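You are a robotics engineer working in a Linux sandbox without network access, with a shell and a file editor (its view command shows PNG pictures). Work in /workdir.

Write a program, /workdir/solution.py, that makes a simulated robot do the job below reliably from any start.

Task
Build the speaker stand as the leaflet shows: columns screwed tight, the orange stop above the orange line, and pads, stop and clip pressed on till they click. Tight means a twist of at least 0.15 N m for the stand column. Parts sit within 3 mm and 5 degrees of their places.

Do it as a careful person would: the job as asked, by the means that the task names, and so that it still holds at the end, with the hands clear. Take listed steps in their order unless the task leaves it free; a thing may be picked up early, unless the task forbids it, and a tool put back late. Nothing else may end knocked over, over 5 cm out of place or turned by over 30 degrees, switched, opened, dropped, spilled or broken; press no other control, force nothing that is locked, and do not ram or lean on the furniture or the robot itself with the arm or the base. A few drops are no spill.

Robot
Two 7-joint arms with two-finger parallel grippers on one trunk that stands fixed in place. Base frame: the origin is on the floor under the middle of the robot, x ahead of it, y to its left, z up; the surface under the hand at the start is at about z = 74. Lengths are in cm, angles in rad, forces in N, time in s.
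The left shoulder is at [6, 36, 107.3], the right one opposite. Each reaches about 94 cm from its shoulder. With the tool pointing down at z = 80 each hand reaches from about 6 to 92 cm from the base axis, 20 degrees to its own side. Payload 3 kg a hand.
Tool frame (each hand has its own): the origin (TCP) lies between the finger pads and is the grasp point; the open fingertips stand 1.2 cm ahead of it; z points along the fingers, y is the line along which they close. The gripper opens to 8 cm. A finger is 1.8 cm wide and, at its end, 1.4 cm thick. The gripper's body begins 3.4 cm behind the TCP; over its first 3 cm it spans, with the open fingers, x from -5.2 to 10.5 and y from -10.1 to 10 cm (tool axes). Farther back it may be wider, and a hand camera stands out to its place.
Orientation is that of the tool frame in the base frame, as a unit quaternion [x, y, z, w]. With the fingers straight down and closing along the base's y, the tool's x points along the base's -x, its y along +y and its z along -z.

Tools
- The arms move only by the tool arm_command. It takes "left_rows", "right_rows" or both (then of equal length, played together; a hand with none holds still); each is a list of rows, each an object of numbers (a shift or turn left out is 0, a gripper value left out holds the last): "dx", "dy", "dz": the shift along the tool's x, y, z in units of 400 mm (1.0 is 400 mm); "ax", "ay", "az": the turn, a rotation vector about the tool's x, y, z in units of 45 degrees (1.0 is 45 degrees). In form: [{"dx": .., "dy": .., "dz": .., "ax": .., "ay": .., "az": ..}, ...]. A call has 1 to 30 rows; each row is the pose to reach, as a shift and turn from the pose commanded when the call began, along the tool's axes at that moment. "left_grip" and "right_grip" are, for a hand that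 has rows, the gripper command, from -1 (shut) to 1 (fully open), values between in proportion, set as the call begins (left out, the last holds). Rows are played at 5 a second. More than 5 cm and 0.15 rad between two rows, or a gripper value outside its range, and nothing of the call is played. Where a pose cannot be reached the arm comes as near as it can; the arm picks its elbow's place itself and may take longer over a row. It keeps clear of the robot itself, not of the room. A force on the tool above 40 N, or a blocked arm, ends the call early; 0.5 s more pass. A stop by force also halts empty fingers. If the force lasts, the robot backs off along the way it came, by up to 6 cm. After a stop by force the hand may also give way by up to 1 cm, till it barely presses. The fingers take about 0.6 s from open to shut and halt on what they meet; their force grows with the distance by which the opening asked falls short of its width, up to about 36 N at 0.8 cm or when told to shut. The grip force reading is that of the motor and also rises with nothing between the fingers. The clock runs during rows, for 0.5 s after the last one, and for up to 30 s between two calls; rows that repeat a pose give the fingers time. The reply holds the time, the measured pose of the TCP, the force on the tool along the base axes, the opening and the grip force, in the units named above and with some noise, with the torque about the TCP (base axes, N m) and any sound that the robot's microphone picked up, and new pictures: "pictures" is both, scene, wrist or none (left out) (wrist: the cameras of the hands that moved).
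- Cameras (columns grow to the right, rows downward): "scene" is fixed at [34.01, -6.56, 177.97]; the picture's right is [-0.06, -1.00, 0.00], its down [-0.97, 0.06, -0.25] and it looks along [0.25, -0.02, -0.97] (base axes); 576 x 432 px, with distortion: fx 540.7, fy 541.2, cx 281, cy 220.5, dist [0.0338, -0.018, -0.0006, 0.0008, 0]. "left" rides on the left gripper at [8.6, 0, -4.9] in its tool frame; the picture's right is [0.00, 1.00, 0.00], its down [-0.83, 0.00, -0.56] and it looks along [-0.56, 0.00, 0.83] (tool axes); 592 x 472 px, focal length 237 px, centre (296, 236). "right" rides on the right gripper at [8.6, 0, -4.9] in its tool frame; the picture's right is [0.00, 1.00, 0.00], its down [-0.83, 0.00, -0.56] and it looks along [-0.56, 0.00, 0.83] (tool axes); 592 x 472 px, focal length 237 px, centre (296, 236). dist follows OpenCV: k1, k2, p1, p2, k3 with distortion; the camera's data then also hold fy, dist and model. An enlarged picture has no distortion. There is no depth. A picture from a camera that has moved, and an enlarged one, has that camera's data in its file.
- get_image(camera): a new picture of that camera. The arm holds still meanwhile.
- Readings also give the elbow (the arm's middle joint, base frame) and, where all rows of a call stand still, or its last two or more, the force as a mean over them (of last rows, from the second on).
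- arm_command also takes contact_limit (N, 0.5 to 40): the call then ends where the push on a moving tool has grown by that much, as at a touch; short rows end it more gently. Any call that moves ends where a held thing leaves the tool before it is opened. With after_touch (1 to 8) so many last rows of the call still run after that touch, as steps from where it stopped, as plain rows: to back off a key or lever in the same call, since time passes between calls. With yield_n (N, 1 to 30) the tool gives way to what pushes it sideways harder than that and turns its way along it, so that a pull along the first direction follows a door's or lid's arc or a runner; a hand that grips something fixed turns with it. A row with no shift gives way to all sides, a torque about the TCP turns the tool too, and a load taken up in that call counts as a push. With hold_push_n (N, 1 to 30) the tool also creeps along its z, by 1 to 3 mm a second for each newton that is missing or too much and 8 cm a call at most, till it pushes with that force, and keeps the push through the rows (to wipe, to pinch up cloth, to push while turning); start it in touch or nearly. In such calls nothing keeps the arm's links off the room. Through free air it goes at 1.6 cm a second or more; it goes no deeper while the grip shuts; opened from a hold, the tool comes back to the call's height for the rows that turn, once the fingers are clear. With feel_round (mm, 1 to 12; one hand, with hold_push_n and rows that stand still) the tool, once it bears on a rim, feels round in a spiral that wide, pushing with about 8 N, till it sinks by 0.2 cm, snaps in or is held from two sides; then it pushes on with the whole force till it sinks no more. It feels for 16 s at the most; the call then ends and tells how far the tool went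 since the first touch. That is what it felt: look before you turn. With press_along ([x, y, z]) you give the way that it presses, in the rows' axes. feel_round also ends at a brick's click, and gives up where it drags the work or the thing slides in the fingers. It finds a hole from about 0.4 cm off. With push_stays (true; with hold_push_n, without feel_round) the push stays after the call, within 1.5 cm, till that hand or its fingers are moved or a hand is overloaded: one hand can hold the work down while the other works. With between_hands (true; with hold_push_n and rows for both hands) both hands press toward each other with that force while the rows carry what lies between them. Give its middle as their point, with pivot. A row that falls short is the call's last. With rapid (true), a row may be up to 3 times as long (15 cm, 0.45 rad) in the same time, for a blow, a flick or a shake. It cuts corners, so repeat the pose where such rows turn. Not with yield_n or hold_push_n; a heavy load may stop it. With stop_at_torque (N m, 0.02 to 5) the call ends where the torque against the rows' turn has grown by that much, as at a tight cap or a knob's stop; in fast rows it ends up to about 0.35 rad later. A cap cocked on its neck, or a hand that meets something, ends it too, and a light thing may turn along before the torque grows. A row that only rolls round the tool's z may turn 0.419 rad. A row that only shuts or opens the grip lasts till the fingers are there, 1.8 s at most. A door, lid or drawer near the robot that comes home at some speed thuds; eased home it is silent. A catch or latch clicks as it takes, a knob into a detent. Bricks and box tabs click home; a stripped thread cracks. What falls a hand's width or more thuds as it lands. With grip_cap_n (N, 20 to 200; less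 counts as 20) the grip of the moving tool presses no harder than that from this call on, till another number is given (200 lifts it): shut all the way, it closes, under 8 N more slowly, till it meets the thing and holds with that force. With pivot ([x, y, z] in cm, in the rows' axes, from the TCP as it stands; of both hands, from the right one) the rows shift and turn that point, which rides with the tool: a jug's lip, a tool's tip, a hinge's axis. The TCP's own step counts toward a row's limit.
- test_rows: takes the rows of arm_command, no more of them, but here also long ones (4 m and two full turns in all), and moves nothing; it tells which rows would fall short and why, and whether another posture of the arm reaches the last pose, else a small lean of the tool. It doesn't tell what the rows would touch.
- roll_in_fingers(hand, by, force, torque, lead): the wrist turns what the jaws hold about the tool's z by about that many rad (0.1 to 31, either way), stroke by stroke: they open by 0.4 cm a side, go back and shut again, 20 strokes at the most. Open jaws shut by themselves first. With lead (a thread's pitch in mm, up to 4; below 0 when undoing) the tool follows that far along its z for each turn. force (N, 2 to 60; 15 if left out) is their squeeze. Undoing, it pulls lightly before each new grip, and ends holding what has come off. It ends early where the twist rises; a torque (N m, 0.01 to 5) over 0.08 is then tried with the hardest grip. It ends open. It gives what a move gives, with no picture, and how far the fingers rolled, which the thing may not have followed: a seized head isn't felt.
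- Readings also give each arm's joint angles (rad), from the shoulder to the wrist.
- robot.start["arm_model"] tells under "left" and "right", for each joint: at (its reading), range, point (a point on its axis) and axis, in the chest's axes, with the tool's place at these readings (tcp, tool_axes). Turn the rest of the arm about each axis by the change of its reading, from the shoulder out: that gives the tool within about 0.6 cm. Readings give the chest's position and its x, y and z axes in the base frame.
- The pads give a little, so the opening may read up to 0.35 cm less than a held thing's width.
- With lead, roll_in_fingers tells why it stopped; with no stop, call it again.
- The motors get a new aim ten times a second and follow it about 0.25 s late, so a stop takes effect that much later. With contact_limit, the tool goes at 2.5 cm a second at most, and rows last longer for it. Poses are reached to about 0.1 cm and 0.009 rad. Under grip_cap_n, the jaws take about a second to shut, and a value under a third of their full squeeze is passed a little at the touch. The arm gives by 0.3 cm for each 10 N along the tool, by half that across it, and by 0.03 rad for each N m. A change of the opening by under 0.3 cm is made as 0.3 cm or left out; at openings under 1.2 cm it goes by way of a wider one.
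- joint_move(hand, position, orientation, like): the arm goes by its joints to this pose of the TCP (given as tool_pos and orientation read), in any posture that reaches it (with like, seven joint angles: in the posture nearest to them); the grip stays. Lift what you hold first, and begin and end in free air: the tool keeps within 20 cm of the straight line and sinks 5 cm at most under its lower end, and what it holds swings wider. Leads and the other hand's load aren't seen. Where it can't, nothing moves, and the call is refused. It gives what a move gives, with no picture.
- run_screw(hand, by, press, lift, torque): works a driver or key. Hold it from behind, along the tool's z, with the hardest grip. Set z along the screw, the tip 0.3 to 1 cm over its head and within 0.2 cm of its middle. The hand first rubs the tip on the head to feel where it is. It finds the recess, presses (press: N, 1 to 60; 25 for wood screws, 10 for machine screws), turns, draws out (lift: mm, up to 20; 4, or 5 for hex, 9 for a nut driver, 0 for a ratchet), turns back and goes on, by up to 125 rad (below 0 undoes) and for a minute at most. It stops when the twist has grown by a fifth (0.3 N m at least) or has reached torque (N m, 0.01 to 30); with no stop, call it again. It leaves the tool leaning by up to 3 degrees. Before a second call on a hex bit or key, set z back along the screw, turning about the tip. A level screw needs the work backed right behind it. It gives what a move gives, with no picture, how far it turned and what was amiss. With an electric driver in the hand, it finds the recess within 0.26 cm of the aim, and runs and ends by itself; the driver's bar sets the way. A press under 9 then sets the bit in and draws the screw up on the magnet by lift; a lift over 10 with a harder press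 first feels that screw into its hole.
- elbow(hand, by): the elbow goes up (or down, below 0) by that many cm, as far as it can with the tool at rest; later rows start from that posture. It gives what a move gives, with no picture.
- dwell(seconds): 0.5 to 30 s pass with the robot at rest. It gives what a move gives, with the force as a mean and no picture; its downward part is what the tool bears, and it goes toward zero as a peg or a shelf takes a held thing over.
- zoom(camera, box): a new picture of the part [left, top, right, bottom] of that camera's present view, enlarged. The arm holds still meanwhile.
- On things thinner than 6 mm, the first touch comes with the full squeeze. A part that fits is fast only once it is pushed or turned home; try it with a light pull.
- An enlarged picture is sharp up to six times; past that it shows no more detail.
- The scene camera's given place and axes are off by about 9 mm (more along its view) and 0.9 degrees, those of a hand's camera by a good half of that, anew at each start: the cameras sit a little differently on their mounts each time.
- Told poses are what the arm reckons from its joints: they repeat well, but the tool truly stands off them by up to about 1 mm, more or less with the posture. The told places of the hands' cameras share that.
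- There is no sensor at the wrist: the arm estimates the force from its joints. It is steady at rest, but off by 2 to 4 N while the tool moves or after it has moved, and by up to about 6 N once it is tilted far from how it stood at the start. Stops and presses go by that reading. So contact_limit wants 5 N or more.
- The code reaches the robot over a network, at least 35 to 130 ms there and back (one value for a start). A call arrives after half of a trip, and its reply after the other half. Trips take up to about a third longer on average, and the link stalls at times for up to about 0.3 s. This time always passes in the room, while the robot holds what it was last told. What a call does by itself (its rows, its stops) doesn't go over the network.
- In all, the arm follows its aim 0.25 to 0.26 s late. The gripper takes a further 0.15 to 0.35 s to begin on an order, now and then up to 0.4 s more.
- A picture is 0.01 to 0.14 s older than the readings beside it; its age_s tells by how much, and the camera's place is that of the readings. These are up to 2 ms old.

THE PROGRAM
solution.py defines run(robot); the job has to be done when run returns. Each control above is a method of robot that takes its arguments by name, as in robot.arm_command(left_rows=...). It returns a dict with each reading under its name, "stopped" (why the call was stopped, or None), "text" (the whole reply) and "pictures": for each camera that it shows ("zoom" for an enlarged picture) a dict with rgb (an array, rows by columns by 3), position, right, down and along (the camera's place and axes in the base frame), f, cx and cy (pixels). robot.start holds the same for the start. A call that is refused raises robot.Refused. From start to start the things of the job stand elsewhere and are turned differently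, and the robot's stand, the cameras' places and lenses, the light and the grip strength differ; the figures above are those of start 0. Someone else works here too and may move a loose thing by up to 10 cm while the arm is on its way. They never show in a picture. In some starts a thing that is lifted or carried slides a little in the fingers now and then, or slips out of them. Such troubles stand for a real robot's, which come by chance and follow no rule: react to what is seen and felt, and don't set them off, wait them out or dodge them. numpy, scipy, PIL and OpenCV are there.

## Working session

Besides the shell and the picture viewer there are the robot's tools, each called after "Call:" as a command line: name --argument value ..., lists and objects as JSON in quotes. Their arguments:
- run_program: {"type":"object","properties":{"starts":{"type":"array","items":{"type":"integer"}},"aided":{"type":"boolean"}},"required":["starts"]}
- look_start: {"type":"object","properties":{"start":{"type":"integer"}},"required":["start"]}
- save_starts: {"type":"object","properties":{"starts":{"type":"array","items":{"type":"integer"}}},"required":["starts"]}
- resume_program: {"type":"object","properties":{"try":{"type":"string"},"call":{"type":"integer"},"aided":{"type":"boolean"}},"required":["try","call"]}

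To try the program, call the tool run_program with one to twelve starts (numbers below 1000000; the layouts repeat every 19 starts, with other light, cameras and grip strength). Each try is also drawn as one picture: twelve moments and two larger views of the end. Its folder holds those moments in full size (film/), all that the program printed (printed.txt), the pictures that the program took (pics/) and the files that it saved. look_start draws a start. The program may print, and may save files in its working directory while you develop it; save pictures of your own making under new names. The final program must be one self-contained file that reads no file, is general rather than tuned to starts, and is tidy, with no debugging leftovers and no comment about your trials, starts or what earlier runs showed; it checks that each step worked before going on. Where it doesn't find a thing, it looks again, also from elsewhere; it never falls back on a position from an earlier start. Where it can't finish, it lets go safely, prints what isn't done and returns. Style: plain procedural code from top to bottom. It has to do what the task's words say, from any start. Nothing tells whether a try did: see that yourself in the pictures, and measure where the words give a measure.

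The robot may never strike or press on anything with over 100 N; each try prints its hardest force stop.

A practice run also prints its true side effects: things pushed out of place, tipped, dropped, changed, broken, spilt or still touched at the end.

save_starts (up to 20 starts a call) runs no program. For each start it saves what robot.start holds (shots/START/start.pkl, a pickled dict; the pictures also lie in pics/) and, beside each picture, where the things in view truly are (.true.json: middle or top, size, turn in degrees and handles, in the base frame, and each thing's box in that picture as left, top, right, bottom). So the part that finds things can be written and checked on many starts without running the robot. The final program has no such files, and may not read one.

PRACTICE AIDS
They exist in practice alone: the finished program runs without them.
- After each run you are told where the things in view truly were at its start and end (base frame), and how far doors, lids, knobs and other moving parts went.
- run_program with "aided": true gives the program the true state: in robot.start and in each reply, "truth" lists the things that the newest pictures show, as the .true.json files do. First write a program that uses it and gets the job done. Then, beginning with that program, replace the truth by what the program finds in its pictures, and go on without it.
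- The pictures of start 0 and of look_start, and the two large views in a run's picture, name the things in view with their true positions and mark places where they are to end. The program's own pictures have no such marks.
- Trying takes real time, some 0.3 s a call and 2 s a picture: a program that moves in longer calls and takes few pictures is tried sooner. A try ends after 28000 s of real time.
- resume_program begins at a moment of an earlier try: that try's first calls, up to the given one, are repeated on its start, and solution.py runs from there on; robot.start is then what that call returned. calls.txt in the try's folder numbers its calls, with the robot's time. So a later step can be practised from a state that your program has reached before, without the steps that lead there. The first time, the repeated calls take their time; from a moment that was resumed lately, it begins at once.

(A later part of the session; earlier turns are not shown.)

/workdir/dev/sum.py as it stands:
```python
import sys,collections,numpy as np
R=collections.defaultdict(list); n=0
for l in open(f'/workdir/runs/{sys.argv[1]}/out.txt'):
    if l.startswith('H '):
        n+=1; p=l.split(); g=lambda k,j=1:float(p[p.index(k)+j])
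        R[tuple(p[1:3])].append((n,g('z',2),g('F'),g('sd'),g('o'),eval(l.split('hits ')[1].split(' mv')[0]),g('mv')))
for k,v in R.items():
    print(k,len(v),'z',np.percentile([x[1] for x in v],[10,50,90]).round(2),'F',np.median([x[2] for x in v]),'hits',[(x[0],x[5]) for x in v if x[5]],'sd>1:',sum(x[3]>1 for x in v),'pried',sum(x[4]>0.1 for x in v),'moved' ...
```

```bash
cd /workdir; python3 dev/sum.py 021_start1; grep -v '^H' runs/021_start1/out.txt | cut -c1-175
```

```text
('0.1', '-0.25') 25 z [-0.04  0.    0.02] F 18.6 hits [(5, [48]), (9, [68]), (13, [41]), (17, [44])] sd>1: 0 pried 0 moved []
('-0.1', '-0.25') 25 z [-0.03 -0.01  0.  ] F 17.4 hits [] sd>1: 0 pried 0 moved []
('0.11', '-0.4') 25 z [-0.02  0.    0.03] F 13.3 hits [(27, [43])] sd>1: 0 pried 0 moved []
('0.2', '-0.25') 25 z [0.01 0.03 0.07] F 17.4 hits [(4, [112, 49]), (60, [51])] sd>1: 1 pried 0 moved []
('0', '-0.25') 30 z [-0.02 -0.01  0.01] F 18.200000000000003 hits [(105, [43]), (106, [43]), (107, [43]), (113, [304]), (117, [45, 192]), (123, [40]), (126, [42]), (127, [44])] sd>1: 9 pried 0 moved [(109, 0.28)]
      . 1248.6 r 6 [46.35, -29.65, 85.96] F [-18.8, -2.4, 33.4] T [-0.31, 0.84, 0.01] o 0.13 otherF [-0.1, 0.1, -2.0] ['stops so far: 1, the hardest at 112 N', 'the force on t
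      . 1250.8 l 1 [53.81, 13.36, 101.78] F [0.0, 0.0, -2.1] T [0.22, 0.21, 0.22] o 2.92 otherF [-20.0, -2.1, 35.6] ['stops so far: 2, the hardest at 112 N', 'the force on the
      . 1262.4 r 6 [45.12, -30.2, 85.84] F [-9.9, 4.1, 22.9] T [-0.06, 0.29, -0.03] o 0.08 otherF [0.4, 1.3, -0.9] ['stops so far: 3, the hardest at 112 N', 'the force on the 
      . 1309.4 r 6 [45.99, -29.95, 85.82] F [-19.7, -3.1, 29.3] T [-0.16, 0.37, 0.21] o 0.13 otherF [0.9, 0.5, -2.3] ['stops so far: 4, the hardest at 112 N', 'the force on th
      . 1356.0 r 6 [47.17, -29.87, 85.87] F [-7.3, 1.1, 12.4] T [-0.38, 0.15, 0.18] o 0.06 otherF [1.4, -0.4, -1.2] ['stops so far: 5, the hardest at 112 N', 'the force on the
      . 1405.0 r 6 [45.6, -29.94, 85.83] F [-14.4, -3.2, 24.5] T [-0.06, 0.55, 0.26] o 0.13 otherF [1.2, -0.3, -2.1] ['stops so far: 6, the hardest at 112 N', 'the force on th
      . 1525.0 r 6 [45.01, -29.76, 85.97] F [-8.2, -1.7, 17.9] T [-0.4, 0.17, 0.09] o 0.0 otherF [-0.2, 1.5, -1.7] ['stops so far: 7, the hardest at 112 N', 'the force on the 
      . 1920.1 r 6 [45.07, -29.98, 85.96] F [-14.6, -0.9, 28.1] T [0.12, 0.55, 0.11] o 0.02 otherF [0.4, 0.1, -1.9] ['stops so far: 8, the hardest at 112 N', 'the force on the
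      . 2453.8 r 6 [44.86, -29.49, 85.78] F [-12.3, 3.3, 26.9] T [-0.16, 0.17, 0.01] o 0.0 otherF [1.4, 1.1, -2.0] ['stops so far: 9, the hardest at 112 N', 'the force on the 
      . 2465.6 r 6 [44.99, -29.42, 85.8] F [-0.2, 1.8, 2.3] T [-0.34, -0.11, 0.0] o 0.0 otherF [-0.3, 1.0, 0.1] ['stops so far: 10, the hardest at 112 N', 'the force on the to
      . 2476.6 r 6 [45.6, -29.49, 85.82] F [0.7, 2.7, 8.0] T [-0.16, 0.06, 0.19] o 0.04 otherF [0.5, 1.6, -0.2] ['stops so far: 11, the hardest at 112 N', 'the force on the to
      . 2551.2 r 8 [46.54, -29.65, 85.8] F [-0.6, 0.6, 3.6] T [-0.31, -0.08, 0.13] o 0.0 otherF [0.8, 1.4, -0.2] ['stops so far: 12, the hardest at 304 N', 'the force on the t
      . 2593.2 r 6 [47.26, -29.56, 85.82] F [-1.2, -0.9, 6.1] T [-0.21, 0.04, 0.17] o 0.0 otherF [1.1, -0.9, -0.2] ['stops so far: 13, the hardest at 304 N', 'the force on the
      . 2593.9 l 1 [53.94, 13.36, 101.82] F [1.0, -0.8, -0.2] T [0.05, 0.39, 0.16] o 2.9 otherF [-0.7, 1.8, 3.2] ['stops so far: 14, the hardest at 304 N', 'the force on the t
      . 2663.0 r 6 [46.01, -29.38, 85.81] F [0.4, 1.0, 2.8] T [-0.36, -0.1, 0.06] o 0.0 otherF [0.6, 1.3, -1.1] ['stops so far: 15, the hardest at 304 N', 'the force on the to
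      . 2699.6 r 6 [46.1, -29.36, 85.8] F [-6.0, 1.6, 13.4] T [-0.06, -0.03, 0.02] o 0.0 otherF [1.9, 1.4, 0.4] ['stops so far: 16, the hardest at 304 N', 'the force on the to
      . 2710.9 r 6 [46.32, -29.08, 85.8] F [-5.3, 1.4, 12.6] T [-0.29, 0.02, 0.0] o 0.0 otherF [1.4, -1.1, -1.2] ['stops so far: 17, the hardest at 304 N', 'the force on the t
```

```bash
cd /workdir; ls; cat build.sh; wc -l src/*.py; cat src/f_work.py
```

```text
__pycache__
build.sh
dev
mont.py
old
pics
runs
shots
solution.py
src
start0
#!/bin/bash
cd /workdir
if [ "$1" = final ]; then cat src/*.py > solution.py; else cat src/*.py dev/appendix.py $1 > solution.py; fi
python3 -m py_compile solution.py && wc -l solution.py
   61 src/a_shapes.py
  202 src/b_vision.py
  140 src/c_world.py
  181 src/d_arms.py
  162 src/e_look.py
  395 src/f_work.py
 1141 total


# ---------------------------------------------------------------- taking and putting

SPARE_OPENING = 1.1


def grips_of(kind):
    """The ways to hold a part: the tool's place and axes in the part's axes, the width held, and a cost."""
    if kind == 'frame':
        return [(np.array([x, 0, 1.25]), down(yaw), 3.5, 0) for x in (-6.75, 6.75) for yaw in (np.pi / 2, -np.pi / 2)]
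    hub, grips = Z * {'column': 5.9, 'stop': 1.6}.get(kind, SIZES[kind][2] / 2), []
    for across in (0 * Z, Z * np.pi / 2, X * np.pi / 2)[:{'clip': 3, 'stop': 2}.get(kind, 1)]:
        for axes in (turn(across) @ down(0, tilt) for tilt in YAWS):
            width, depth = np.abs(axes[:, 1]) @ SIZES[kind], 0.85 + 0.6 * np.prod(np.sort(np.abs(axes[:, 2]))[1:])
            for shallow in (0,) if kind in ROUND else (0, 0.6):
                grips.append((hub - axes[:, 2] * (depth + shallow), axes, width, 6 * shallow + 4 * (width > 5)))
    return grips


def guards_for(arm, base, seat):
    """The poses in which this arm can grip the frame, so that a push at the seat does not tip it; None on the plate."""
    if base['kind'] != 'frame':
        return None
    far, guards = -np.sign(seat[1]), []
    bars = [((x, 8.41 * far, 0.3), 0, 0) for x in (-2.5, 0, 2.5)] + [((x, 2 * far, 0.3), np.pi / 2, 5) for x in (-6.75, 6.75)]
    for point, yaw, cost in bars:
        for flip, tilt, _ in lattice((0, np.pi), (-0.75, -0.5, -0.25, 0, 0.25, 0.5), 0):
            axes = down(heading(base['axes'][:, 0]) + yaw + flip, tilt)
            place = seat_place(base, np.array(point)) - 0.3 * axes[:, 2]
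            guards.append((cost + effort(arm, place, axes, 4.7, THINGS), place, axes, bulk_of(arm, place, axes)))
    return [guard for guard in guards if guard[0] < np.inf]


def best_guard(guards, arm, place, axes):
    """The guard (cost, place, axes) that best leaves room for this arm to work at a pose."""
    if not guards:
        return (0 if guards is None else np.inf), None, None
    own = np.vstack([bulk_of(arm, place + height * Z, axes) for height in (-2, 0, 4)])
    room = room_between(np.array([guard[3] for guard in guards]), own)
    costs = [guard[0] for guard in guards] + np.where(room > 1.5, np.maximum(5 - room, 0) ** 2, np.inf)
    return costs.min(), *guards[costs.argmin()][1:3]


def ways_to_carry(arm, parts, goals, most_tilt, guards=None):
    """For each grip, the cheapest way for this arm to take one of the parts to one of the goals (place, axes, cost)."""
    kind, ways = parts[0]['kind'], []
    spins = [turn(Z * angle) for angle in (YAWS if kind in ROUND else (0,) if kind == 'frame' else (0, np.pi))]
    for at, grip, width, cost in grips_of(kind):
        def cost_at(place, axes, part, guards=None):
            pose = place + axes @ at, axes @ grip
            return effort(arm, *pose, min(width + SPARE_OPENING, 8), all_but(part)) + best_guard(guards, arm, *pose)[0]

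        take = min(((cost_at(part['place'], part['axes'] @ spin, part), part, spin)
                    for part in parts for spin in spins), key=lambda option: option[0])
        if take[0] < np.inf:
            puts = [(extra + cost_at(place, axes @ spin, take[1], guards), place, axes @ spin)
                    for place, axes, extra in goals for spin in spins if -(axes @ spin @ grip)[2, 2] > np.cos(most_tilt)]
            put = min(puts, key=lambda option: option[0], default=(np.inf, None, None))
            ways.append((cost + take[0] + put[0], arm, take[1], take[2], (at, grip, width), put[1], put[2]))
    return ways


def pick(arm, part, spin, at, grip, width):
    """Takes hold of a part with this grip, once two looks in a row agree on where it lies."""
    part['axes'] = part['axes'] @ spin
    park(other(arm))
    for attempt in range(5):
        travel(arm, part['place'] + part['axes'] @ at + 6 * Z, part['axes'] @ grip)
        if attempt == 0:
            set_fingers(arm, width + SPARE_OPENING)
        if locate(arm, part) < 0.15 and attempt:
            break
    place, axes = part['place'] + part['axes'] @ at, part['axes'] @ grip
    if effort(arm, place + 0.1 * Z, axes, min(width + SPARE_OPENING - 0.2, 8), all_but(part)) == np.inf:
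        SHUNNED.append((arm['name'], place, axes))
        raise RuntimeError(f"there is no room for this grip on the {part['kind']}")
    move(arm, place + 3.3 * Z, axes)
    move(arm, place, axes, 0.3, contact_limit=10)
    set_fingers(arm, 0, 20 if part['kind'] == 'ring' else 200)
    if not -0.55 < arm['opening'] - width < 0.25:
        part['seen'] = False
        SHUNNED.append((arm['name'], place, axes))
        raise RuntimeError(f"the fingers did not get hold of the {part['kind']}")
    arm.update(width=arm['opening'], origin=(part['place'], part['axes']))
    STEP['fast'] = False
    note_load(arm, part)


def tool_for(arm, place, axes, height=0.0):
    """The pose of the tool that brings its load this height above a pose."""
    axes = axes @ arm['lie'].T
    return place - axes @ arm['offset'] + Z * height, axes


def let_go(arm):
    """Opens the fingers a little and draws the hand up."""
    arm['load'] = None
    set_fingers(arm, arm['opening'] + SPARE_OPENING)
    rise(arm, 6)


def set_down(arm, place, axes):
    """Puts the load down at a pose; where it has come to rest has to be seen afresh."""
    part = arm['load']
    rise(arm, 2.5)
    travel(arm, *tool_for(arm, place, axes, 2.5))
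    slide(arm, *tool_for(arm, place, axes, -0.3), 0.15, contact_limit=6)
    part['seen'] = False
    let_go(arm)


def restand(parts, near):
    """Puts a part that cannot go straight to its seat on a free spot: upright, or else lying toward the robot."""
    kind, goals = parts[0]['kind'], []
    spots = [thing['place'] + thing['axes'] @ spot for thing in known('plate', 'column tray', 'frame tray')
             for spot in (lattice((-3, 3), (-4, 0, 3), 0) if thing['kind'] == 'plate' else lattice((-6, 0, 6), (-9, -3, 3, 9), 0.4))]
    room = lattice(*[np.linspace(-1, 1, 7) * (max(SIZES[kind]) / 2 + 2)] * 2, 0.7)
    spots = [spot for spot in spots if gaps(spot + room, all_but(parts[0])).min() > 0.5]
    for spot in sorted(spots, key=lambda spot: np.linalg.norm(spot - near))[:6]:
        for yaw in YAWS:
            tips = [(X * np.pi / 2, 20), (X * (np.pi / 2 + 0.26), 20)]
            tips += [(X * 0.26, 0), (Y * 0.26, 0)][:0 if kind == 'column' else 1 if kind in ROUND else 2]
            for tip, cost in tips:
                axes = turn(Z * yaw) @ turn(tip)
                cost += 0.2 * np.linalg.norm(spot - near) + 6 * (1 + axes[0, 2]) * (cost > 0)
                goals.append((spot + resting(kind, axes), axes, cost))
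    ways = [way for arm in ARMS for way in ways_to_carry(arm, parts[:1], goals, 1.1)]
    arm, part, spin, grip, place, axes = cheapest(ways, f'take the {kind}')
    pick(arm, part, spin, *grip)
    set_down(arm, place, axes)


# ---------------------------------------------------------------- seating and fastening

def height_in_seat(part, base, seat):
    """How high a part stands over its seat; infinite if it stands beside the seat or askew."""
    offset, axes = (part['place'] - base['place']) @ base['axes'] - seat, base['axes'].T @ part['axes']
    square = part['kind'] in ROUND or (axes[0, 0] if part['kind'] == 'frame' else abs(axes[0, 0])) > np.cos(0.1)
    return offset[2] if np.linalg.norm(offset[:2]) < 0.35 and axes[2, 2] > np.cos(0.08) and square else np.inf


def is_engaged(part, base, seat):
    return height_in_seat(part, base, seat) < ENTRY[part['kind']] - (0.15 if part['kind'] == 'column' else 0.3)


def hold_frame(arm, frame, seat, place, axes):
    """Has the other hand grip the frame, out of the way of this arm's work at a pose."""
    helper = other(arm)
    place, axes = cheapest([best_guard(guards_for(helper, frame, seat), arm, place, axes)], 'hold the frame')
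    set_fingers(helper, 4.7)
    travel(helper, place + 4 * Z, axes)
    move(helper, place + 2.2 * Z, axes)
    move(helper, place, axes, 0.3, contact_limit=8)
    set_fingers(helper, 0, rows=8, yield_n=3)
    if not 2.8 < helper['opening'] < 3.7:
        SHUNNED.append((helper['name'], place, axes))
        raise RuntimeError('the fingers did not get hold of the frame')


def push(arm, force, rows=5, **options):
    play(arm, [{}] * rows, hold_push_n=force, press_along=(-arm['axes'][2]).tolist(), **options)


def insert(arm, base, seat, spin):
    """Lines the load up over its seat by sight, feels it in and presses it home."""
    part = arm['load']
    kind, entry = part['kind'], ENTRY[part['kind']]
    lowest = 0.4 if kind == 'column' else 0

    def over_seat(height):
        return tool_for(arm, seat_place(base, seat), base['axes'] @ spin, height)

    def look_again():
        locate_load(arm)
        locate(arm, base)

    if is_engaged(part, base, seat):
        spin = turn(Z * heading(base['axes'].T @ part['axes'][:, 0]))
    else:
        rise(arm, 2.5)
        locate_load(arm)
        travel(arm, *over_seat(entry + 3))
        locate(arm, base)
    if base['kind'] == 'frame':
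        hold_frame(arm, base, seat, *over_seat(0))
    for _ in range(3):
        if not is_engaged(part, base, seat):
            for _ in range(3):
                move(arm, *over_seat(entry + 1))
                look_again()
                if np.linalg.norm(over_seat(entry + 1)[0] - arm['place']) < 0.3:
                    break
            move(arm, *over_seat(entry + 0.4), 0.5, slack=0.05)
        slide(arm, *over_seat(lowest), 0.15, contact_limit=6)
        if kind in CLICKING or height_in_seat(part, base, seat) > (0.7 if kind == 'column' else 0.15):
            push(arm, 30 if kind in CLICKING else 8, feel_round=4)
        if kind in CLICKING and not STEP['fast'] and is_engaged(part, base, seat):
            push(arm, 30, 12)
            push(arm, 2, 12)
        if not STEP['fast']:
            look_again()
        if STEP['fast'] or is_engaged(part, base, seat):
            let_go(arm)
            if base['kind'] == 'frame':
                let_go(other(arm))
            return
        rise(arm, 1.2)
    raise RuntimeError(f'the {kind} does not go into its seat')


def screw(column, plate, seat):
    """Turns a column that stands in its insert till the twist is a good deal more than the 0.15 N m asked for."""
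    def grasp():
        return seat_place(plate, seat) + Z * (6.75 + np.clip(column['place'][2] - plate['place'][2], 0, 0.55))

    arm, axes = cheapest([(effort(arm, grasp(), down(yaw), 4, all_but(column))
                           + 0.03 * np.linalg.norm(arm['place'] - grasp()), arm, down(yaw))
                          for arm in ARMS for yaw in YAWS], 'turn the column')
    park(other(arm))
    travel(arm, grasp() + 6 * Z, axes)
    set_fingers(arm, 4)
    locate(arm, plate)
    move(arm, grasp() + 4 * Z, axes)
    move(arm, grasp(), axes, 0.3, contact_limit=10)
    move(arm, grasp(), axes, 0.3, slack=0.06)
    for _ in range(2):
        reply = take_readings(arm['robot'].roll_in_fingers(hand=arm['name'], by=31, force=15, torque=0.22, lead=1.25))
        STEP['fast'] = 'torque asked for' in reply['text']
        if reply['stopped']:
            break
    set_fingers(arm, 4)
    rise(arm, 6)
    return arm


def bring(parts, base, seat):
    """Takes one of the loose parts to the seat and gives the part and the arm; or only stands one up, and gives None."""
    kind, ways = parts[0]['kind'], []
    for arm in ARMS:
        goal = seat_place(base, seat) + Z * 0.5 * (kind == 'column'), base['axes'], 0
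        ways += ways_to_carry(arm, parts, [goal], 1.35 if kind == 'column' else 0.6, guards_for(other(arm), base, seat))
    if min((way[0] for way in ways), default=np.inf) == np.inf:
        restand(parts, seat_place(base, seat))
        return None, None
    arm, part, spin, grip, _, axes = cheapest(ways, f'take the {kind}')
    seat_spin = base['axes'].T @ axes
    pick(arm, part, spin, *grip)
    insert(arm, base, seat, seat_spin)
    return part, arm


# ---------------------------------------------------------------- the job

class Unfinished(Exception):
    """The job cannot go on."""


def reshape(kind, shape):
    SHAPES[kind], CREASES[kind] = shape, creases(shape)


def join(part, base, seat):
    """From now on a small part counts as a piece of the thing that it sits on."""
    if part['kind'] in SIZES:
        THINGS[:] = all_but(part)
        reshape(base['kind'], SHAPES[base['kind']] + [(role, is_round, middle + seat, half)
                                                      for role, is_round, middle, half in SHAPES[part['kind']]])


def find_missing(*kinds):
    """Looks again for things that have gone from their places: there first, then all over the work area."""
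    for kind in kinds:
        last = [thing['place'] for thing in known(kind) if not thing['seen'] and thing['place'][2] > 0]
        elsewhere = [thing['place'] for thing in known('plate', 'column tray', 'frame tray') if thing['seen']]
        find(kind, last + elsewhere, 15, toppled=True)
        if not any(thing['seen'] for thing in known(kind)):
            raise Unfinished(f'the {kind} is nowhere to be seen')


def recover():
    """Takes both hands up from the work and puts back what is held."""
    for arm in sorted(ARMS, key=lambda arm: not arm['load']):
        try:
            if arm['load']:
                rise(arm, 2.5)
            elif arm['place'][2] < 92:
                let_go(arm)
        except RuntimeError as trouble:
            print(trouble)
    for arm in ARMS:
        try:
            if arm['load']:
                park(other(arm))
                set_down(arm, *arm['origin'])
        except RuntimeError as trouble:
            print(trouble)
        if arm['load']:
            part, arm['load'] = arm['load'], None
            part['seen'] = False
            slide(arm, np.r_[arm['place'][:2], TABLE], arm['axes'], 0.2, contact_limit=6)
            let_go(arm)


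def mount(kind, base, seat):
    """Does one step of the leaflet, and goes on trying till a look shows that the part is home."""
    STEP['fast'] = False
    for attempt in range(14):
        if attempt % 7 == 0:
            SHUNNED.clear()
        try:
            find_missing('plate', base['kind'], kind)
            parts = [part for part in known(kind) if part['seen']]
            part = next((part for part in parts if is_engaged(part, base, seat)), None)
            if part and height_in_seat(part, base, seat) < 0.25 and (STEP['fast'] or kind in ('ring', 'frame')):
                return join(part, base, seat)
            if part and kind == 'column':
                arm = screw(part, base, seat)
            else:
                part, arm = bring([part] if part else parts, base, seat)
            if part:
                if STEP['fast']:
                    part.update(place=seat_place(base, seat))
                locate(arm, base)
                locate(arm, part, rise=0.3)
        except RuntimeError as trouble:
            print(f'Trying again: {trouble}.')
            recover()
    raise Unfinished(f'the {kind} would not go home')


def survey():
    """Finds the plate, calibrates both cameras on it, and finds the trays, the parts and what stands near them."""
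    left, right = ARMS
    plate, leaflet = known('plate')[0], known('leaflet')[0]
    for arm in (right, left):
        for _ in range(3):
            try:
                find('plate', [np.array([58.0, y, TABLE]) for y in (-12, 12, -36)], 22, [arm])
                if plate['seen']:
                    find('leaflet', [plate['place'] + 14 * X], 21, [arm])
                    calibrate(arm, plate)
                    break
            except RuntimeError as trouble:
                print(f'Trying again: {trouble}.')
        else:
            raise Unfinished('the base plate could not be measured')
        leaflet['seen'] = arm is left
        tray = known('column tray' if arm is left else 'frame tray')[0]
        beside = plate['place'] + 27 * Y * arm['side']
        find(tray['kind'], [beside], 12, [arm])
        if tray['seen']:
            tray['place'][2] = TABLE
        for kind in ('ring', 'pad', 'column') if arm is left else ('frame', 'stop', 'basket', 'clip'):
            middle = tray['place'] if tray['seen'] else beside
            find(kind, [middle + 20 * (X - Y) if kind == 'basket' else middle], 15, [arm])


def wake(robot):
    """Sets up the arms from the first readings, and the list of things that are yet to be found."""
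    start = robot.start
    for kind, shape in BARE_SHAPES.items():
        reshape(kind, shape)
    THINGS[:] = [dict(kind=kind, place=np.zeros(3), axes=np.eye(3), seen=False)
                 for kind in FOUND for _ in range(4 if kind in ROUND else 1)]
    ARMS[:] = [dict(kind='hand', name=name, side=side, robot=robot, load=None, trim=np.zeros(6),
                    shoulder=np.array([6, 36 * side, start['chest position'][2]])) for name, side in (('left', 1), ('right', -1))]
    take_readings(start)
    for arm in ARMS:
        arm['first view'] = view_of(arm, start['pictures'][arm['name']])


def run(robot):
    wake(robot)
    plate, frame = known('plate')[0], known('frame')[0]
    steps = ([('clip', plate, CLIP_SEAT)] + [('column', plate, insert) for insert in INSERTS]
             + [('ring', plate, insert + 7 * Z) for insert in INSERTS] + [('frame', plate, FRAME_SEAT)]
             + [('pad', frame, stud) for stud in STUDS] + [('stop', frame, STOP_SEAT)])
    try:
        survey()
        order = [kind for kind, _, _ in steps]
        steps.sort(key=lambda step: (order.index(step[0]), -np.linalg.norm(seat_place(plate, step[2]) - ARMS[0]['shoulder'])))
        while steps:
            mount(*steps[0])
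            if steps.pop(0)[1] is frame and frame['place'][2] > seat_place(plate, FRAME_SEAT)[2] + 0.35:
                steps.insert(0, ('frame', plate, FRAME_SEAT))
        print('The speaker stand is built.')
    except (Unfinished, RuntimeError, robot.Refused) as trouble:
        print(f"Stopped because {trouble}. Not done: {', '.join(kind for kind, _, _ in steps)}.")
        recover()
    for arm in ARMS:
        try:
            park(arm)
        except RuntimeError as trouble:
            print(trouble)
```

```bash
cd /workdir; cat src/d_arms.py
```

```text
# ---------------------------------------------------------------- moving the arms

ARMS, SHUNNED, STEP = [], [], {'fast': False}
FINGER = np.vstack([lattice((-0.9, 0, 0.9), (0, thick / 2, thick), z)
                    for z, thick in ((1.2, 1.4), (0.2, 1.4), (-0.8, 1.5), (-2, 2.2), (-3, 2.8))])
BODY = np.vstack([lattice(np.linspace(-3.2, 3.2, 5), np.linspace(-10, 10, 13), -3.4),
                  lattice(np.linspace(4.5, 10.5, 5), np.linspace(-4.5, 4.5, 7), -3.4),
                  lattice(-5.2, np.linspace(-3, 3, 5), -4.3), lattice(10.5, (-4.5, 0, 4.5), -8),
                  lattice((-5.2, 5.2), np.linspace(-10, 10, 7), (-6.4, -10)),
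                  lattice((-5, 0, 5), (-5, 0, 5), np.arange(-14, -38, -4))])
BALLS = np.array([(0, y, -7, 3.8) for y in (-7, -3.5, 0, 3.5, 7)] + [(x, 0, -6.5, 3.5) for x in (-2, 4.5, 8)]
                 + [(0, 0, -1, 2.5), (0, 0, -14, 8), (0, 0, -21, 6), (0, 0, -28, 6)])
LONGEST_STRETCH = 71.3
YAWS = np.radians(np.arange(0, 360, 15))


def other(arm):
    return ARMS[arm is ARMS[0]]


def down(yaw, tilt=0.0):
    """Tool axes with the fingers downward; a tilt above 0 raises the camera's side."""
    return turn(Z * yaw) @ np.diag([-1.0, 1.0, -1.0]) @ turn(Y * tilt)


def wrist_of(arm, place, axes):
    """Where the wrist has to be for this pose of the tool."""
    flange = place - 20.7 * axes[:, 2]
    return flange + 8.8 * axes @ unit((arm['shoulder'] - flange) @ axes * [1, 1, 0])


def stretch_of(arm, place, axes):
    return np.linalg.norm(wrist_of(arm, place, axes) - arm['shoulder'])


def bulk_of(arm, place, axes):
    """Balls (x, y, z, radius) that hold the hand and the forearm at this pose of the tool."""
    wrist = wrist_of(arm, place, axes)
    forearm = [np.r_[wrist + length * unit(arm['shoulder'] + 20 * Z - wrist), 8.5] for length in range(0, 25, 6)]
    return np.vstack([np.c_[place + BALLS[:, :3] @ axes.T, BALLS[:, 3]], forearm])


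def room_between(balls, others):
    """The least distance from each set of balls to the other balls."""
    balls = balls[..., None, :]
    return (np.linalg.norm(balls[..., :3] - others[:, :3], axis=-1) - balls[..., 3] - others[:, 3]).min((-1, -2))


def swing_of(arm, place, axes):
    """How far the wrist stands from the middle of its roll at this pose of the tool."""
    return wrap(heading(axes[:, 1]) - np.pi / 2 - heading(place - arm['shoulder']) + arm['side'] * np.pi / 4)


def effort(arm, place, axes, opening, things):
    """A cost for a pose of the tool: it grows near the arm's limits and near the things, and is infinite beyond."""
    if abs(axes[2, 1]) > 0.12 or axes[2, 2] > -0.2:
        return np.inf
    tilt, stretch, swing = np.arccos(min(-axes[2, 2], 1)), stretch_of(arm, place, axes), swing_of(arm, place, axes)
    if stretch > LONGEST_STRETCH or abs(swing) > 2.7 - 0.5 * tilt:
        return np.inf
    finger = FINGER + Y * opening / 2
    fingers = gaps(place + np.vstack([finger, finger * [1, -1, 1]]) @ axes.T, things)
    body = gaps(place + BODY @ axes.T, things)
    failed = sum(name == arm['name'] and np.linalg.norm(place - where) < 8 and np.trace(axes.T @ how) > 2.95
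                 for name, where, how in SHUNNED)
    if fingers.min() < -0.05 or body.min() < 0.3 or failed > 1:
        return np.inf
    return (4 * tilt + 0.2 * swing ** 2 + 0.1 * max(stretch - 65, 0) ** 2 + 15 * failed
            + 20 * (np.maximum(0.6 - fingers, 0) ** 2).sum() + (np.maximum(2 - body, 0) ** 2).sum())


def cheapest(options, what):
    """Of options that begin with a cost, the cheapest one without its cost."""
    best = min(options, key=lambda option: option[0], default=(np.inf,))
    if best[0] == np.inf:
        raise RuntimeError(f'no way to {what}')
    return best[1:]


def take_readings(reply):
    """Notes a click and where the arms and their loads are; raises if a load has left the fingers."""
    STEP['fast'] |= 'snap' in reply['text']
    for arm in ARMS:
        arm.update(place=np.array(reply[arm['name'] + '_tool_pos'], float), opening=reply[arm['name'] + '_opening'],
                   axes=Rotation.from_quat(reply[arm['name'] + '_orientation']).as_matrix())
    for arm in ARMS:
        part = arm['load']
        if part:
            part.update(place=arm['place'] + arm['axes'] @ arm['offset'], axes=arm['axes'] @ arm['lie'])
            if arm['opening'] < arm['width'] - 0.7:
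                part['seen'], arm['load'] = False, None
                raise RuntimeError(f"the {part['kind']} slipped out of the fingers")
    return reply


def play(arm, rows, **options):
    return take_readings(arm['robot'].arm_command(**{arm['name'] + '_rows': rows}, **options))


def set_fingers(arm, opening, most_force=200, rows=1, **options):
    options[arm['name'] + '_grip'] = float(np.clip(opening / 4 - 1, -1, 1))
    play(arm, [{}] * rows, grip_cap_n=most_force, **options)


def poses_between(arm, place, axes, end, end_axes, step):
    """Tool poses that take the tool, or its load, straight to the end, as far as the wrist and the reach allow."""
    spin = (swing_of(arm, end, end_axes) + heading(end - arm['shoulder'])
            - swing_of(arm, place, axes) - heading(place - arm['shoulder']))
    rest = Rotation.from_matrix(axes.T @ turn(-Z * spin) @ end_axes).as_rotvec()
    pivot = arm['offset'] if arm['load'] else np.zeros(3)
    way, poses = end + end_axes @ pivot - place - axes @ pivot, []
    count = 1 + int(max(np.linalg.norm(way) / step, (abs(spin) + np.linalg.norm(rest)) / 0.13))
    for share in np.arange(1, count + 1) / count:
        how = turn(Z * spin * share) @ axes @ turn(rest * share)
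        where = place + (axes - how) @ pivot + way * share
        beyond = max(stretch_of(arm, where, how) - LONGEST_STRETCH - 0.3, 0)
        poses.append((where - 1.1 * beyond * unit((where - arm['shoulder']) * [1, 1, 0]), how))
    return poses


def slide(arm, place, axes, step=3.0, **options):
    """Moves the tool straight toward a pose, step by step; gives the reason if it was stopped."""
    for _ in range(6):
        poses = poses_between(arm, arm['place'], arm['axes'], place, axes, step)
        rows = [np.r_[(where - arm['place']) @ arm['axes'] / 40,
                      Rotation.from_matrix(arm['axes'].T @ how).as_rotvec() / (np.pi / 4)] for where, how in poses[:23]]
        reply = play(arm, [dict(zip(('dx', 'dy', 'dz', 'ax', 'ay', 'az'), row.tolist())) for row in rows], **options)
        if reply['stopped'] or len(poses) <= 23 or 'out of reach' in reply['text']:
            return reply['stopped']


def move(arm, place, axes, step=3.0, slack=0.3, **options):
    """Moves the tool straight to a pose; raises, and shuns the pose from then on, if it does not get there."""
    for _ in range(3):
        stopped = slide(arm, place, axes, step, **options)
        if np.linalg.norm(arm['place'] - place) < slack and np.trace(arm['axes'].T @ axes) > 3 - (slack / 8) ** 2:
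            return
        if stopped and ('contact_limit' not in options or arm['place'][2] < place[2]):
            break
    if stopped or np.linalg.norm(arm['place'] - place) > max(slack, 0.4) or np.trace(arm['axes'].T @ axes) < 2.99:
        SHUNNED.append((arm['name'], place, axes))
        raise RuntimeError(f"the {arm['name']} hand did not get to its place")


def rise(arm, height):
    slide(arm, arm['place'] + Z * height, arm['axes'], 1.5)


def travel(arm, place, axes):
    """Goes up, across and down to a pose, at the lowest height that keeps the arm and its load clear."""
    finger = FINGER + Y * arm['opening'] / 2
    cloud = [BODY, finger, finger * [1, -1, 1]]
    if arm['load']:
        load = (points_of(arm['load']) - arm['place']) @ arm['axes']
        cloud += [load, load + arm['axes'][2] * -0.9]
    things, options = all_but(arm['load']), []
    neighbour = bulk_of(other(arm), other(arm)['place'], other(arm)['axes'])
    for height in np.arange(max(arm['place'][2], place[2]), 112, 1.5):
        start, end = np.r_[arm['place'][:2], height], np.r_[place[:2], height]
        across = poses_between(arm, start, arm['axes'], end, axes, 2.5)
        whole = across + [(np.r_[where[:2], z], how) for where, how in ((arm['place'], arm['axes']), (place, axes))
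                          for z in np.arange(height, where[2], -2.5)]
        room = np.r_[np.concatenate([gaps(where + np.vstack(cloud) @ how.T, things) for where, how in across]),
                     0.5 * room_between(np.array([bulk_of(arm, *pose) for pose in whole]), neighbour) + 0.3]
        options.append((0.1 * height + (np.maximum(1.8 - room, 0) ** 2).sum(), start, end))
        if options[-1][0] < 0.1 * height + 0.15:
            break
    start, end = cheapest(options, 'cross the table')
    if start[2] > arm['place'][2] + 0.3:
        move(arm, start, arm['axes'], slack=5)
    if end[2] > place[2] + 0.3:
        move(arm, end, axes, slack=5)
    move(arm, place, axes)


def park(arm):
    place = np.array([40.0, 50 * arm['side'], 100])
    if np.linalg.norm(arm['place'] - place) > 2:
        travel(arm, place, down(0))
```

```bash
cd /workdir; cat src/a_shapes.py src/b_vision.py
```

```text
"""Builds the speaker stand: clip, columns, rings, top frame, cork pads and front stop, in the leaflet's order.

Every thing is known by its shape and is found by laying that shape's edges on the hand cameras' pictures.
Lengths are in cm, angles in rad. A pose is a place and a matrix whose columns are the thing's axes.
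"""
import cv2
import numpy as np
from scipy.optimize import least_squares
from scipy.spatial.transform import Rotation

X, Y, Z = np.eye(3)
CORNERS = [(1, 1), (1, -1), (-1, 1), (-1, -1)]
SOLID, HOLLOW, PAINTED = 1, -1, 0
TABLE = 74.0


# ---------------------------------------------------------------- shapes

def box(role, x, y, z0, z1, width, depth):
    return role, False, np.array([x, y, (z0 + z1) / 2]), np.array([width, depth, z1 - z0]) / 2


def rod(role, x, y, z0, z1, diameter):
    return role, True, np.array([x, y, (z0 + z1) / 2]), np.array([diameter, diameter, z1 - z0]) / 2


def walls(width, depth, height, across, along):
    return ([box(SOLID, s * (width - across) / 2, 0, 0, height, across, depth) for s in (-1, 1)]
            + [box(SOLID, 0, s * (depth - along) / 2, 0, height, width - across, along) for s in (-1, 1)])


INSERTS = [np.array([6.76 * a, 4.82 * b, 0]) for a, b in CORNERS]
STUDS = [np.array([6.76 * a, 8.31 * b, 0.6]) for a, b in CORNERS]
CLIP_SEAT, FRAME_SEAT, STOP_SEAT = np.array([0, 8.2, 0]), np.array([0, 0, 8.4]), np.array([0, -8.92, 0.6])
PEGS = [box(SOLID, x, -8.92, 0.6, 1.33, 0.6, 0.6) for x in (-2.2, 2.2)]
TRAY = [box(SOLID, 0, 0, -0.15, 0.4, 25.2, 29.2)] + walls(25.7, 29.7, 1.4, 0.5, 0.5)
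BARE_SHAPES = {
    'plate': [box(SOLID, 0, 0, -1.4, 0, 17.4, 20), box(SOLID, 0, 8.2, 0, 0.72, 0.8, 0.8),
              box(PAINTED, 0, -9.34, 0, 0, 8.04, 0.44)]
    + [rod(PAINTED, x, y, 0, 0, d) for x, y, _ in INSERTS for d in (0.76, 1.52)],
    'frame': walls(17, 20, 0.6, 3.5, 3.17) + PEGS + [rod(HOLLOW, x, y, 0, 0.6, 0.94) for x, y, _ in INSERTS]
    + [rod(SOLID, x, y, 0.6, 1.33, 0.6) for x, y, _ in STUDS],
    'pegs': PEGS,
    'column': [rod(SOLID, 0, 0, 0, 7, 2.4), rod(SOLID, 0, 0, 7, 9.38, 0.78)],
    'ring': [rod(SOLID, 0, 0, 0, 1.4, 2.8), rod(HOLLOW, 0, 0, 0, 1.4, 0.88)],
    'pad': [rod(SOLID, 0, 0, 0, 1.4, 2.96), rod(HOLLOW, 0, 0, 0, 0.85, 0.8)],
    'stop': [box(SOLID, 0, 0, 0, 2.6, 7, 1.4)] + [box(HOLLOW, x, 0, 0, 0.85, 0.75, 0.75) for x in (-2.2, 2.2)],
    'clip': [box(SOLID, 0, 0, 0, 2.8, 2.6, 1.6), box(HOLLOW, 0, 0, 1.31, 2.41, 1.0, 1.6),
             box(HOLLOW, 0, 0, 2.41, 2.8, 0.6, 1.6), box(HOLLOW, 0, 0, 0, 0.85, 0.9, 0.9)],
    'column tray': TRAY + [rod(SOLID, x, 9.5, 0.4, 1.4, 3.2) for x in (-9, -3, 3, 9)],
    'frame tray': TRAY + [box(SOLID, 0, y, 0.4, 1.8, 20, 0.9) for y in (-1, -6)],
    'leaflet': [box(SOLID, 0, 0.15, 0, 29.7, 42, 0.3), box(PAINTED, 0, 0, 1.3, 9.9, 40, 0),
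                box(PAINTED, 0, 0, 1.3, 18.6, 13.4, 0)],
    'basket': walls(23, 30, 7, 0.4, 0.4),
    'hand': [box(SOLID, 0, 0, -3, 1.2, 3, 5), box(SOLID, 2.5, 0, -12, -2.5, 18, 22), rod(SOLID, 0, 0, -38, -10, 16)],
}
SIZES = {'clip': (2.6, 1.6, 2.8), 'column': (2.4, 2.4, 7), 'ring': (2.8, 2.8, 1.4), 'pad': (3, 3, 1.4),
         'stop': (7, 1.4, 2.6)}
ROUND, CLICKING = ('column', 'ring', 'pad'), ('clip', 'pad', 'stop')
ENTRY = {'clip': 0.72, 'column': 0.85, 'ring': 2.38, 'frame': 1.0, 'pad': 0.73, 'stop': 0.73}
SHAPES, CREASES = {}, {}


# ---------------------------------------------------------------- geometry

def turn(vector):
    return Rotation.from_rotvec(vector).as_matrix()


def wrap(angle, period=2 * np.pi):
    return (angle + period / 2) % period - period / 2


def heading(vector):
    return np.arctan2(vector[1], vector[0])


def lattice(xs, ys, zs):
    return np.stack(np.meshgrid(xs, ys, zs), -1).reshape(-1, 3).astype(float)


def unit(vectors):
    return vectors / np.maximum(np.linalg.norm(vectors, axis=-1, keepdims=True), 1e-9)


def inside(shape, points):
    """Which of the points, given in the shape's own axes, lie in its material."""
    filled = np.zeros(points.shape[:-1], bool)
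    for role, is_round, middle, half in shape:
        if role != PAINTED:
            x, y, z = (np.abs(points[..., k] - middle[k]) for k in range(3))
            within = (z < half[2]) & (x * x + y * y < half[0] ** 2 if is_round else (x < half[0]) & (y < half[1]))
            filled = filled | within if role == SOLID else filled & ~within
    return filled


def creases(shape):
    """Points along the shape's edges and painted lines, with the edge's direction at each."""
    found = []
    for role, is_round, middle, half in shape:
        lines = []
        if is_round:
            angles = np.linspace(0, 2 * np.pi, int(14 + 12 * half[0]), endpoint=False)
            out = np.stack([np.cos(angles), np.sin(angles), 0 * angles], 1)
            lines = [(middle + out * half + Z * z, np.cross(Z, out), out) for z in {-half[2], half[2]}]
        else:
            for k in np.flatnonzero(half):
                along, a, b = np.roll(np.eye(3), -k, 0)
                count = int(np.clip(half[k] * 6, 3, 26))
                steps = ((np.arange(count) + 0.5) / count * 2 - 1)[:, None] * along * half
                for corner in {tuple((i * a + j * b) * half + 0.0) for i, j in CORNERS}:
                    lines.append((middle + corner + steps, along + 0 * steps, a + 0 * steps))
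        for points, along, out in lines:
            around = sum(inside(shape, points + 0.02 * (i * out + j * np.cross(along, out))) * 1 for i, j in CORNERS)
            found.append(np.hstack([points, along])[(around % 2 == 1) | (role == PAINTED)])
    return np.vstack(found)


def blocked(shape, points, eye, margin):
    """Which points the shape's solids hide from eye, all in the shape's own axes."""
    rays, hidden = unit(eye - points) + 1e-9, np.zeros(len(points), bool)
    for role, is_round, middle, half in shape:
        if role == SOLID:
            start = points - middle
            low, high = (-half - start) / rays, (half - start) / rays
            enter, leave = np.minimum(low, high).max(1), np.maximum(low, high).min(1)
            if is_round:
                flat = (rays[:, :2] ** 2).sum(1)
                nearest = -(start * rays)[:, :2].sum(1) / flat
                spare = half[0] ** 2 - ((start + nearest[:, None] * rays)[:, :2] ** 2).sum(1)
                chord = np.sqrt(np.maximum(spare, 0) / flat)
                enter, leave = np.maximum(enter, nearest - chord), np.minimum(leave, nearest + chord)
            hidden |= np.minimum(leave, np.linalg.norm(eye - points, axis=1)) > np.maximum(enter, margin) + 0.03
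    return hidden


def outline(kind, eye):
    """The edge points and directions of a part that can be seen from eye, all in the part's own axes."""
    shape, found = SHAPES[kind], [CREASES[kind]]
    for role, is_round, middle, half in shape:
        distance = np.linalg.norm((eye - middle)[:2])
        if role == SOLID and is_round and distance > 1.5 * half[0]:
            count = int(np.clip(half[2] * 6, 3, 26))
            steps = ((np.arange(count) + 0.5) / count * 2 - 1)[:, None] * Z * half
            for side in (-1, 1):
                angle = heading(eye - middle) + side * np.arccos(half[0] / distance)
                found.append(np.hstack([middle + half * [np.cos(angle), np.sin(angle), 0] + steps, Z + 0 * steps]))
    found = np.vstack(found)
    found = found[~blocked(shape, found[:, :3], eye, 0.03)]
    return found[:, :3], found[:, 3:]


# ---------------------------------------------------------------- pictures

def project(view, points):
    """Pixel places (column, row) and depths of points in a view."""
    local = (points - view['eye']) @ view['axes'].T
    depth = np.maximum(local[..., 2:], 0.5)
    return view['centre'] + view['f'] * local[..., :2] / depth, depth[..., 0]


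def sample(image, pixels):
    """The image at pixel places given as a table of rows and columns."""
    return cv2.remap(image, pixels.astype(np.float32), None, cv2.INTER_LINEAR, borderMode=cv2.BORDER_REPLICATE)


def unhidden(view, points):
    """Which points lie in the picture and are not covered by the camera's own gripper."""
    pixels, depth = project(view, points)
    place, axes = view['tool']
    local, eye = (points - place) @ axes, (view['eye'] - place) @ axes
    seen = (pixels > 4).all(-1) & (pixels < np.array(view['image'].shape[1::-1]) - 5).all(-1) & (depth > 2)
    for x in (1.0, 0.0, -1.0):
        share = (eye[0] - x) / np.maximum(eye[0] - local[..., :1], 1e-6)
        crossing = eye + (local - eye) * share
        y, z = np.abs(crossing[..., 1]) - view['opening'] / 2, crossing[..., 2]
        bend = np.clip(-z - 0.8, 0, 3)
        finger = (z < 1.35) & (y > 0.3 * bend - 0.12) & (y < 1.5 + 0.6 * bend)
        seen &= ~((share[..., 0] < 1) & (finger | (z < -3.3)))
    return seen


def edges_in(view, kind, place, axes):
    """A part's visible edge points at a pose: in the room, in the picture, and their normals in the picture."""
    points, along = outline(kind, (view['eye'] - place) @ axes)
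    points, along = place + points @ axes.T, along @ axes.T
    pixels, depth = project(view, points)
    along = (project(view, points + 0.01 * along)[0] - pixels) * depth[:, None] / (0.01 * view['f'])
    keep = np.linalg.norm(along, axis=1) > 0.25
    return points[keep], pixels[keep], unit(along[keep])[:, ::-1] * [1, -1]


def steps_across(view, pixels, normals, reach, grain):
    """Along each normal: offsets in pixels, and how much each looks like the middle of an edge (0 to 1)."""
    count = int(reach / grain * 2) + 5
    offsets = np.arange(-count, count + 1) * grain / 2
    lines = pixels[:, None] + offsets[:, None] * normals[:, None]
    along = normals[:, None, ::-1] * [1, -1]
    profile = sum(sample(view['image'], lines + along * k * grain) for k in (-3, -2, -1, 0, 1, 2, 3)) / 7
    profile = cv2.GaussianBlur(profile, (9, 1), 1.6)
    slope = np.linalg.norm(profile[:, 2:] - profile[:, :-2], axis=2)
    before, here, after = slope[:, :-2], slope[:, 1:-1], slope[:, 2:]
    shift = 0.5 * (after - before) / np.maximum(2 * here - before - after, 1e-9)
    strength = here ** 2 / (here ** 2 + 0.045 ** 2) * ((here > before) & (here >= after))
    return offsets[2:-2] + np.clip(shift, -0.5, 0.5) * grain / 2, strength


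def fit(view, kind, place, axes, play, reach=0.4, play_axes=np.eye(3)):
    """Moves a part's pose till its edges lie on those of the picture.

    play is how far the pose may be off: three shifts (cm) and three turns (rad) along play_axes.
    Returns the pose and the share of the part's edges that were found there.
    """
    moved, share = np.zeros(6), 0.0
    for width in (reach, reach / 2, min(reach / 4, 0.15), 0.08):
        points, pixels, normals = edges_in(view, kind, place, axes)
        keep = unhidden(view, points)
        for thing in view['screens']:
            if thing['kind'] != kind and (thing['kind'], kind) != ('frame', 'pegs'):
                local = (np.vstack([points, view['eye']]) - thing['place']) @ thing['axes']
                keep &= ~blocked(SHAPES[thing['kind']], local[:-1], local[-1], 0.6)
        if keep.sum() < max(20, len(keep) / (2.5 if kind in SIZES else 8)):
            return place, axes, 0.0
        points, pixels, normals = points[keep], pixels[keep], normals[keep]
        scale = view['f'] / project(view, points)[1]
        grain = max(1.0, np.median(scale) * 0.03)
        fine = max(0.8 * grain, np.median(scale) * 0.035)
        wide = max(width * np.median(scale), 2 * fine)
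        offsets, strength = steps_across(view, pixels, normals, 1.5 * wide, grain)
        pull = np.stack([((project(view, points + 0.01 * d)[0] - pixels) * normals).sum(1) for d in np.eye(3)], 1) * 100
        jacobian = np.hstack([pull @ play_axes, np.cross(points - place, pull) @ play_axes])
        step, stiffness = np.zeros(6), 1 / np.square(play)
        for blur in np.geomspace(wide * 0.7, max(wide * 0.3, fine), 6):
            miss = offsets - (jacobian @ step)[:, None]
            near = strength * np.exp(-0.5 * (miss / blur) ** 2)
            weight = near / (near.sum(1, keepdims=True) + 0.2) / (3 * blur ** 2)
            step = np.linalg.solve((jacobian.T * weight.sum(1)) @ jacobian + np.diag(stiffness),
                                   jacobian.T @ (weight * offsets).sum(1) - stiffness * moved)
        moved += step
        place, axes, share = place + play_axes @ step[:3], turn(play_axes @ step[3:]) @ axes, near.max(1).mean()
    return place, axes, share


def search(view, kind, rests, middle, reach, step):
    """Tries a part in each rest pose (offset, axes) on a level grid round middle; gives the best poses, best first."""
    shrink = min(1.0, 1.6 / step * project(view, middle)[1] / view['f'])
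    small = cv2.GaussianBlur(cv2.resize(view['image'], None, fx=shrink, fy=shrink, interpolation=cv2.INTER_AREA), (5, 5), 0.7)
    dy, dx = np.gradient(small, axis=(0, 1))
    field = np.dstack([(dx * dx - dy * dy).sum(2), 2 * (dx * dy).sum(2)]) / ((dx * dx + dy * dy).sum(2, keepdims=True) + 0.04 ** 2)
    field = np.pad(field, ((1, 1), (1, 1), (0, 0)))
    grid = lattice(*[np.arange(-reach, reach + step, step)] * 2, 0)
    grid = middle + grid[np.linalg.norm(grid, axis=1) <= reach]
    found = []
    for offset, axes in rests:
        points, _, normals = edges_in(view, kind, middle + offset, axes)
        keep = np.flatnonzero(unhidden(view, points))
        if len(keep) > max(20, len(points) / 8):
            keep = keep[::1 + len(keep) // 150]
            pixels = (project(view, grid[:, None] + (points[keep] - middle))[0] + 0.5) * shrink + 0.5
            x, y = normals[keep].T
            scores = (sample(field, pixels) * np.stack([x * x - y * y, 2 * x * y], 1)).sum(2).mean(1)
            found.append((scores.max(), grid[scores.argmax()] + offset, axes))
    return sorted(found, key=lambda entry: -entry[0])
```

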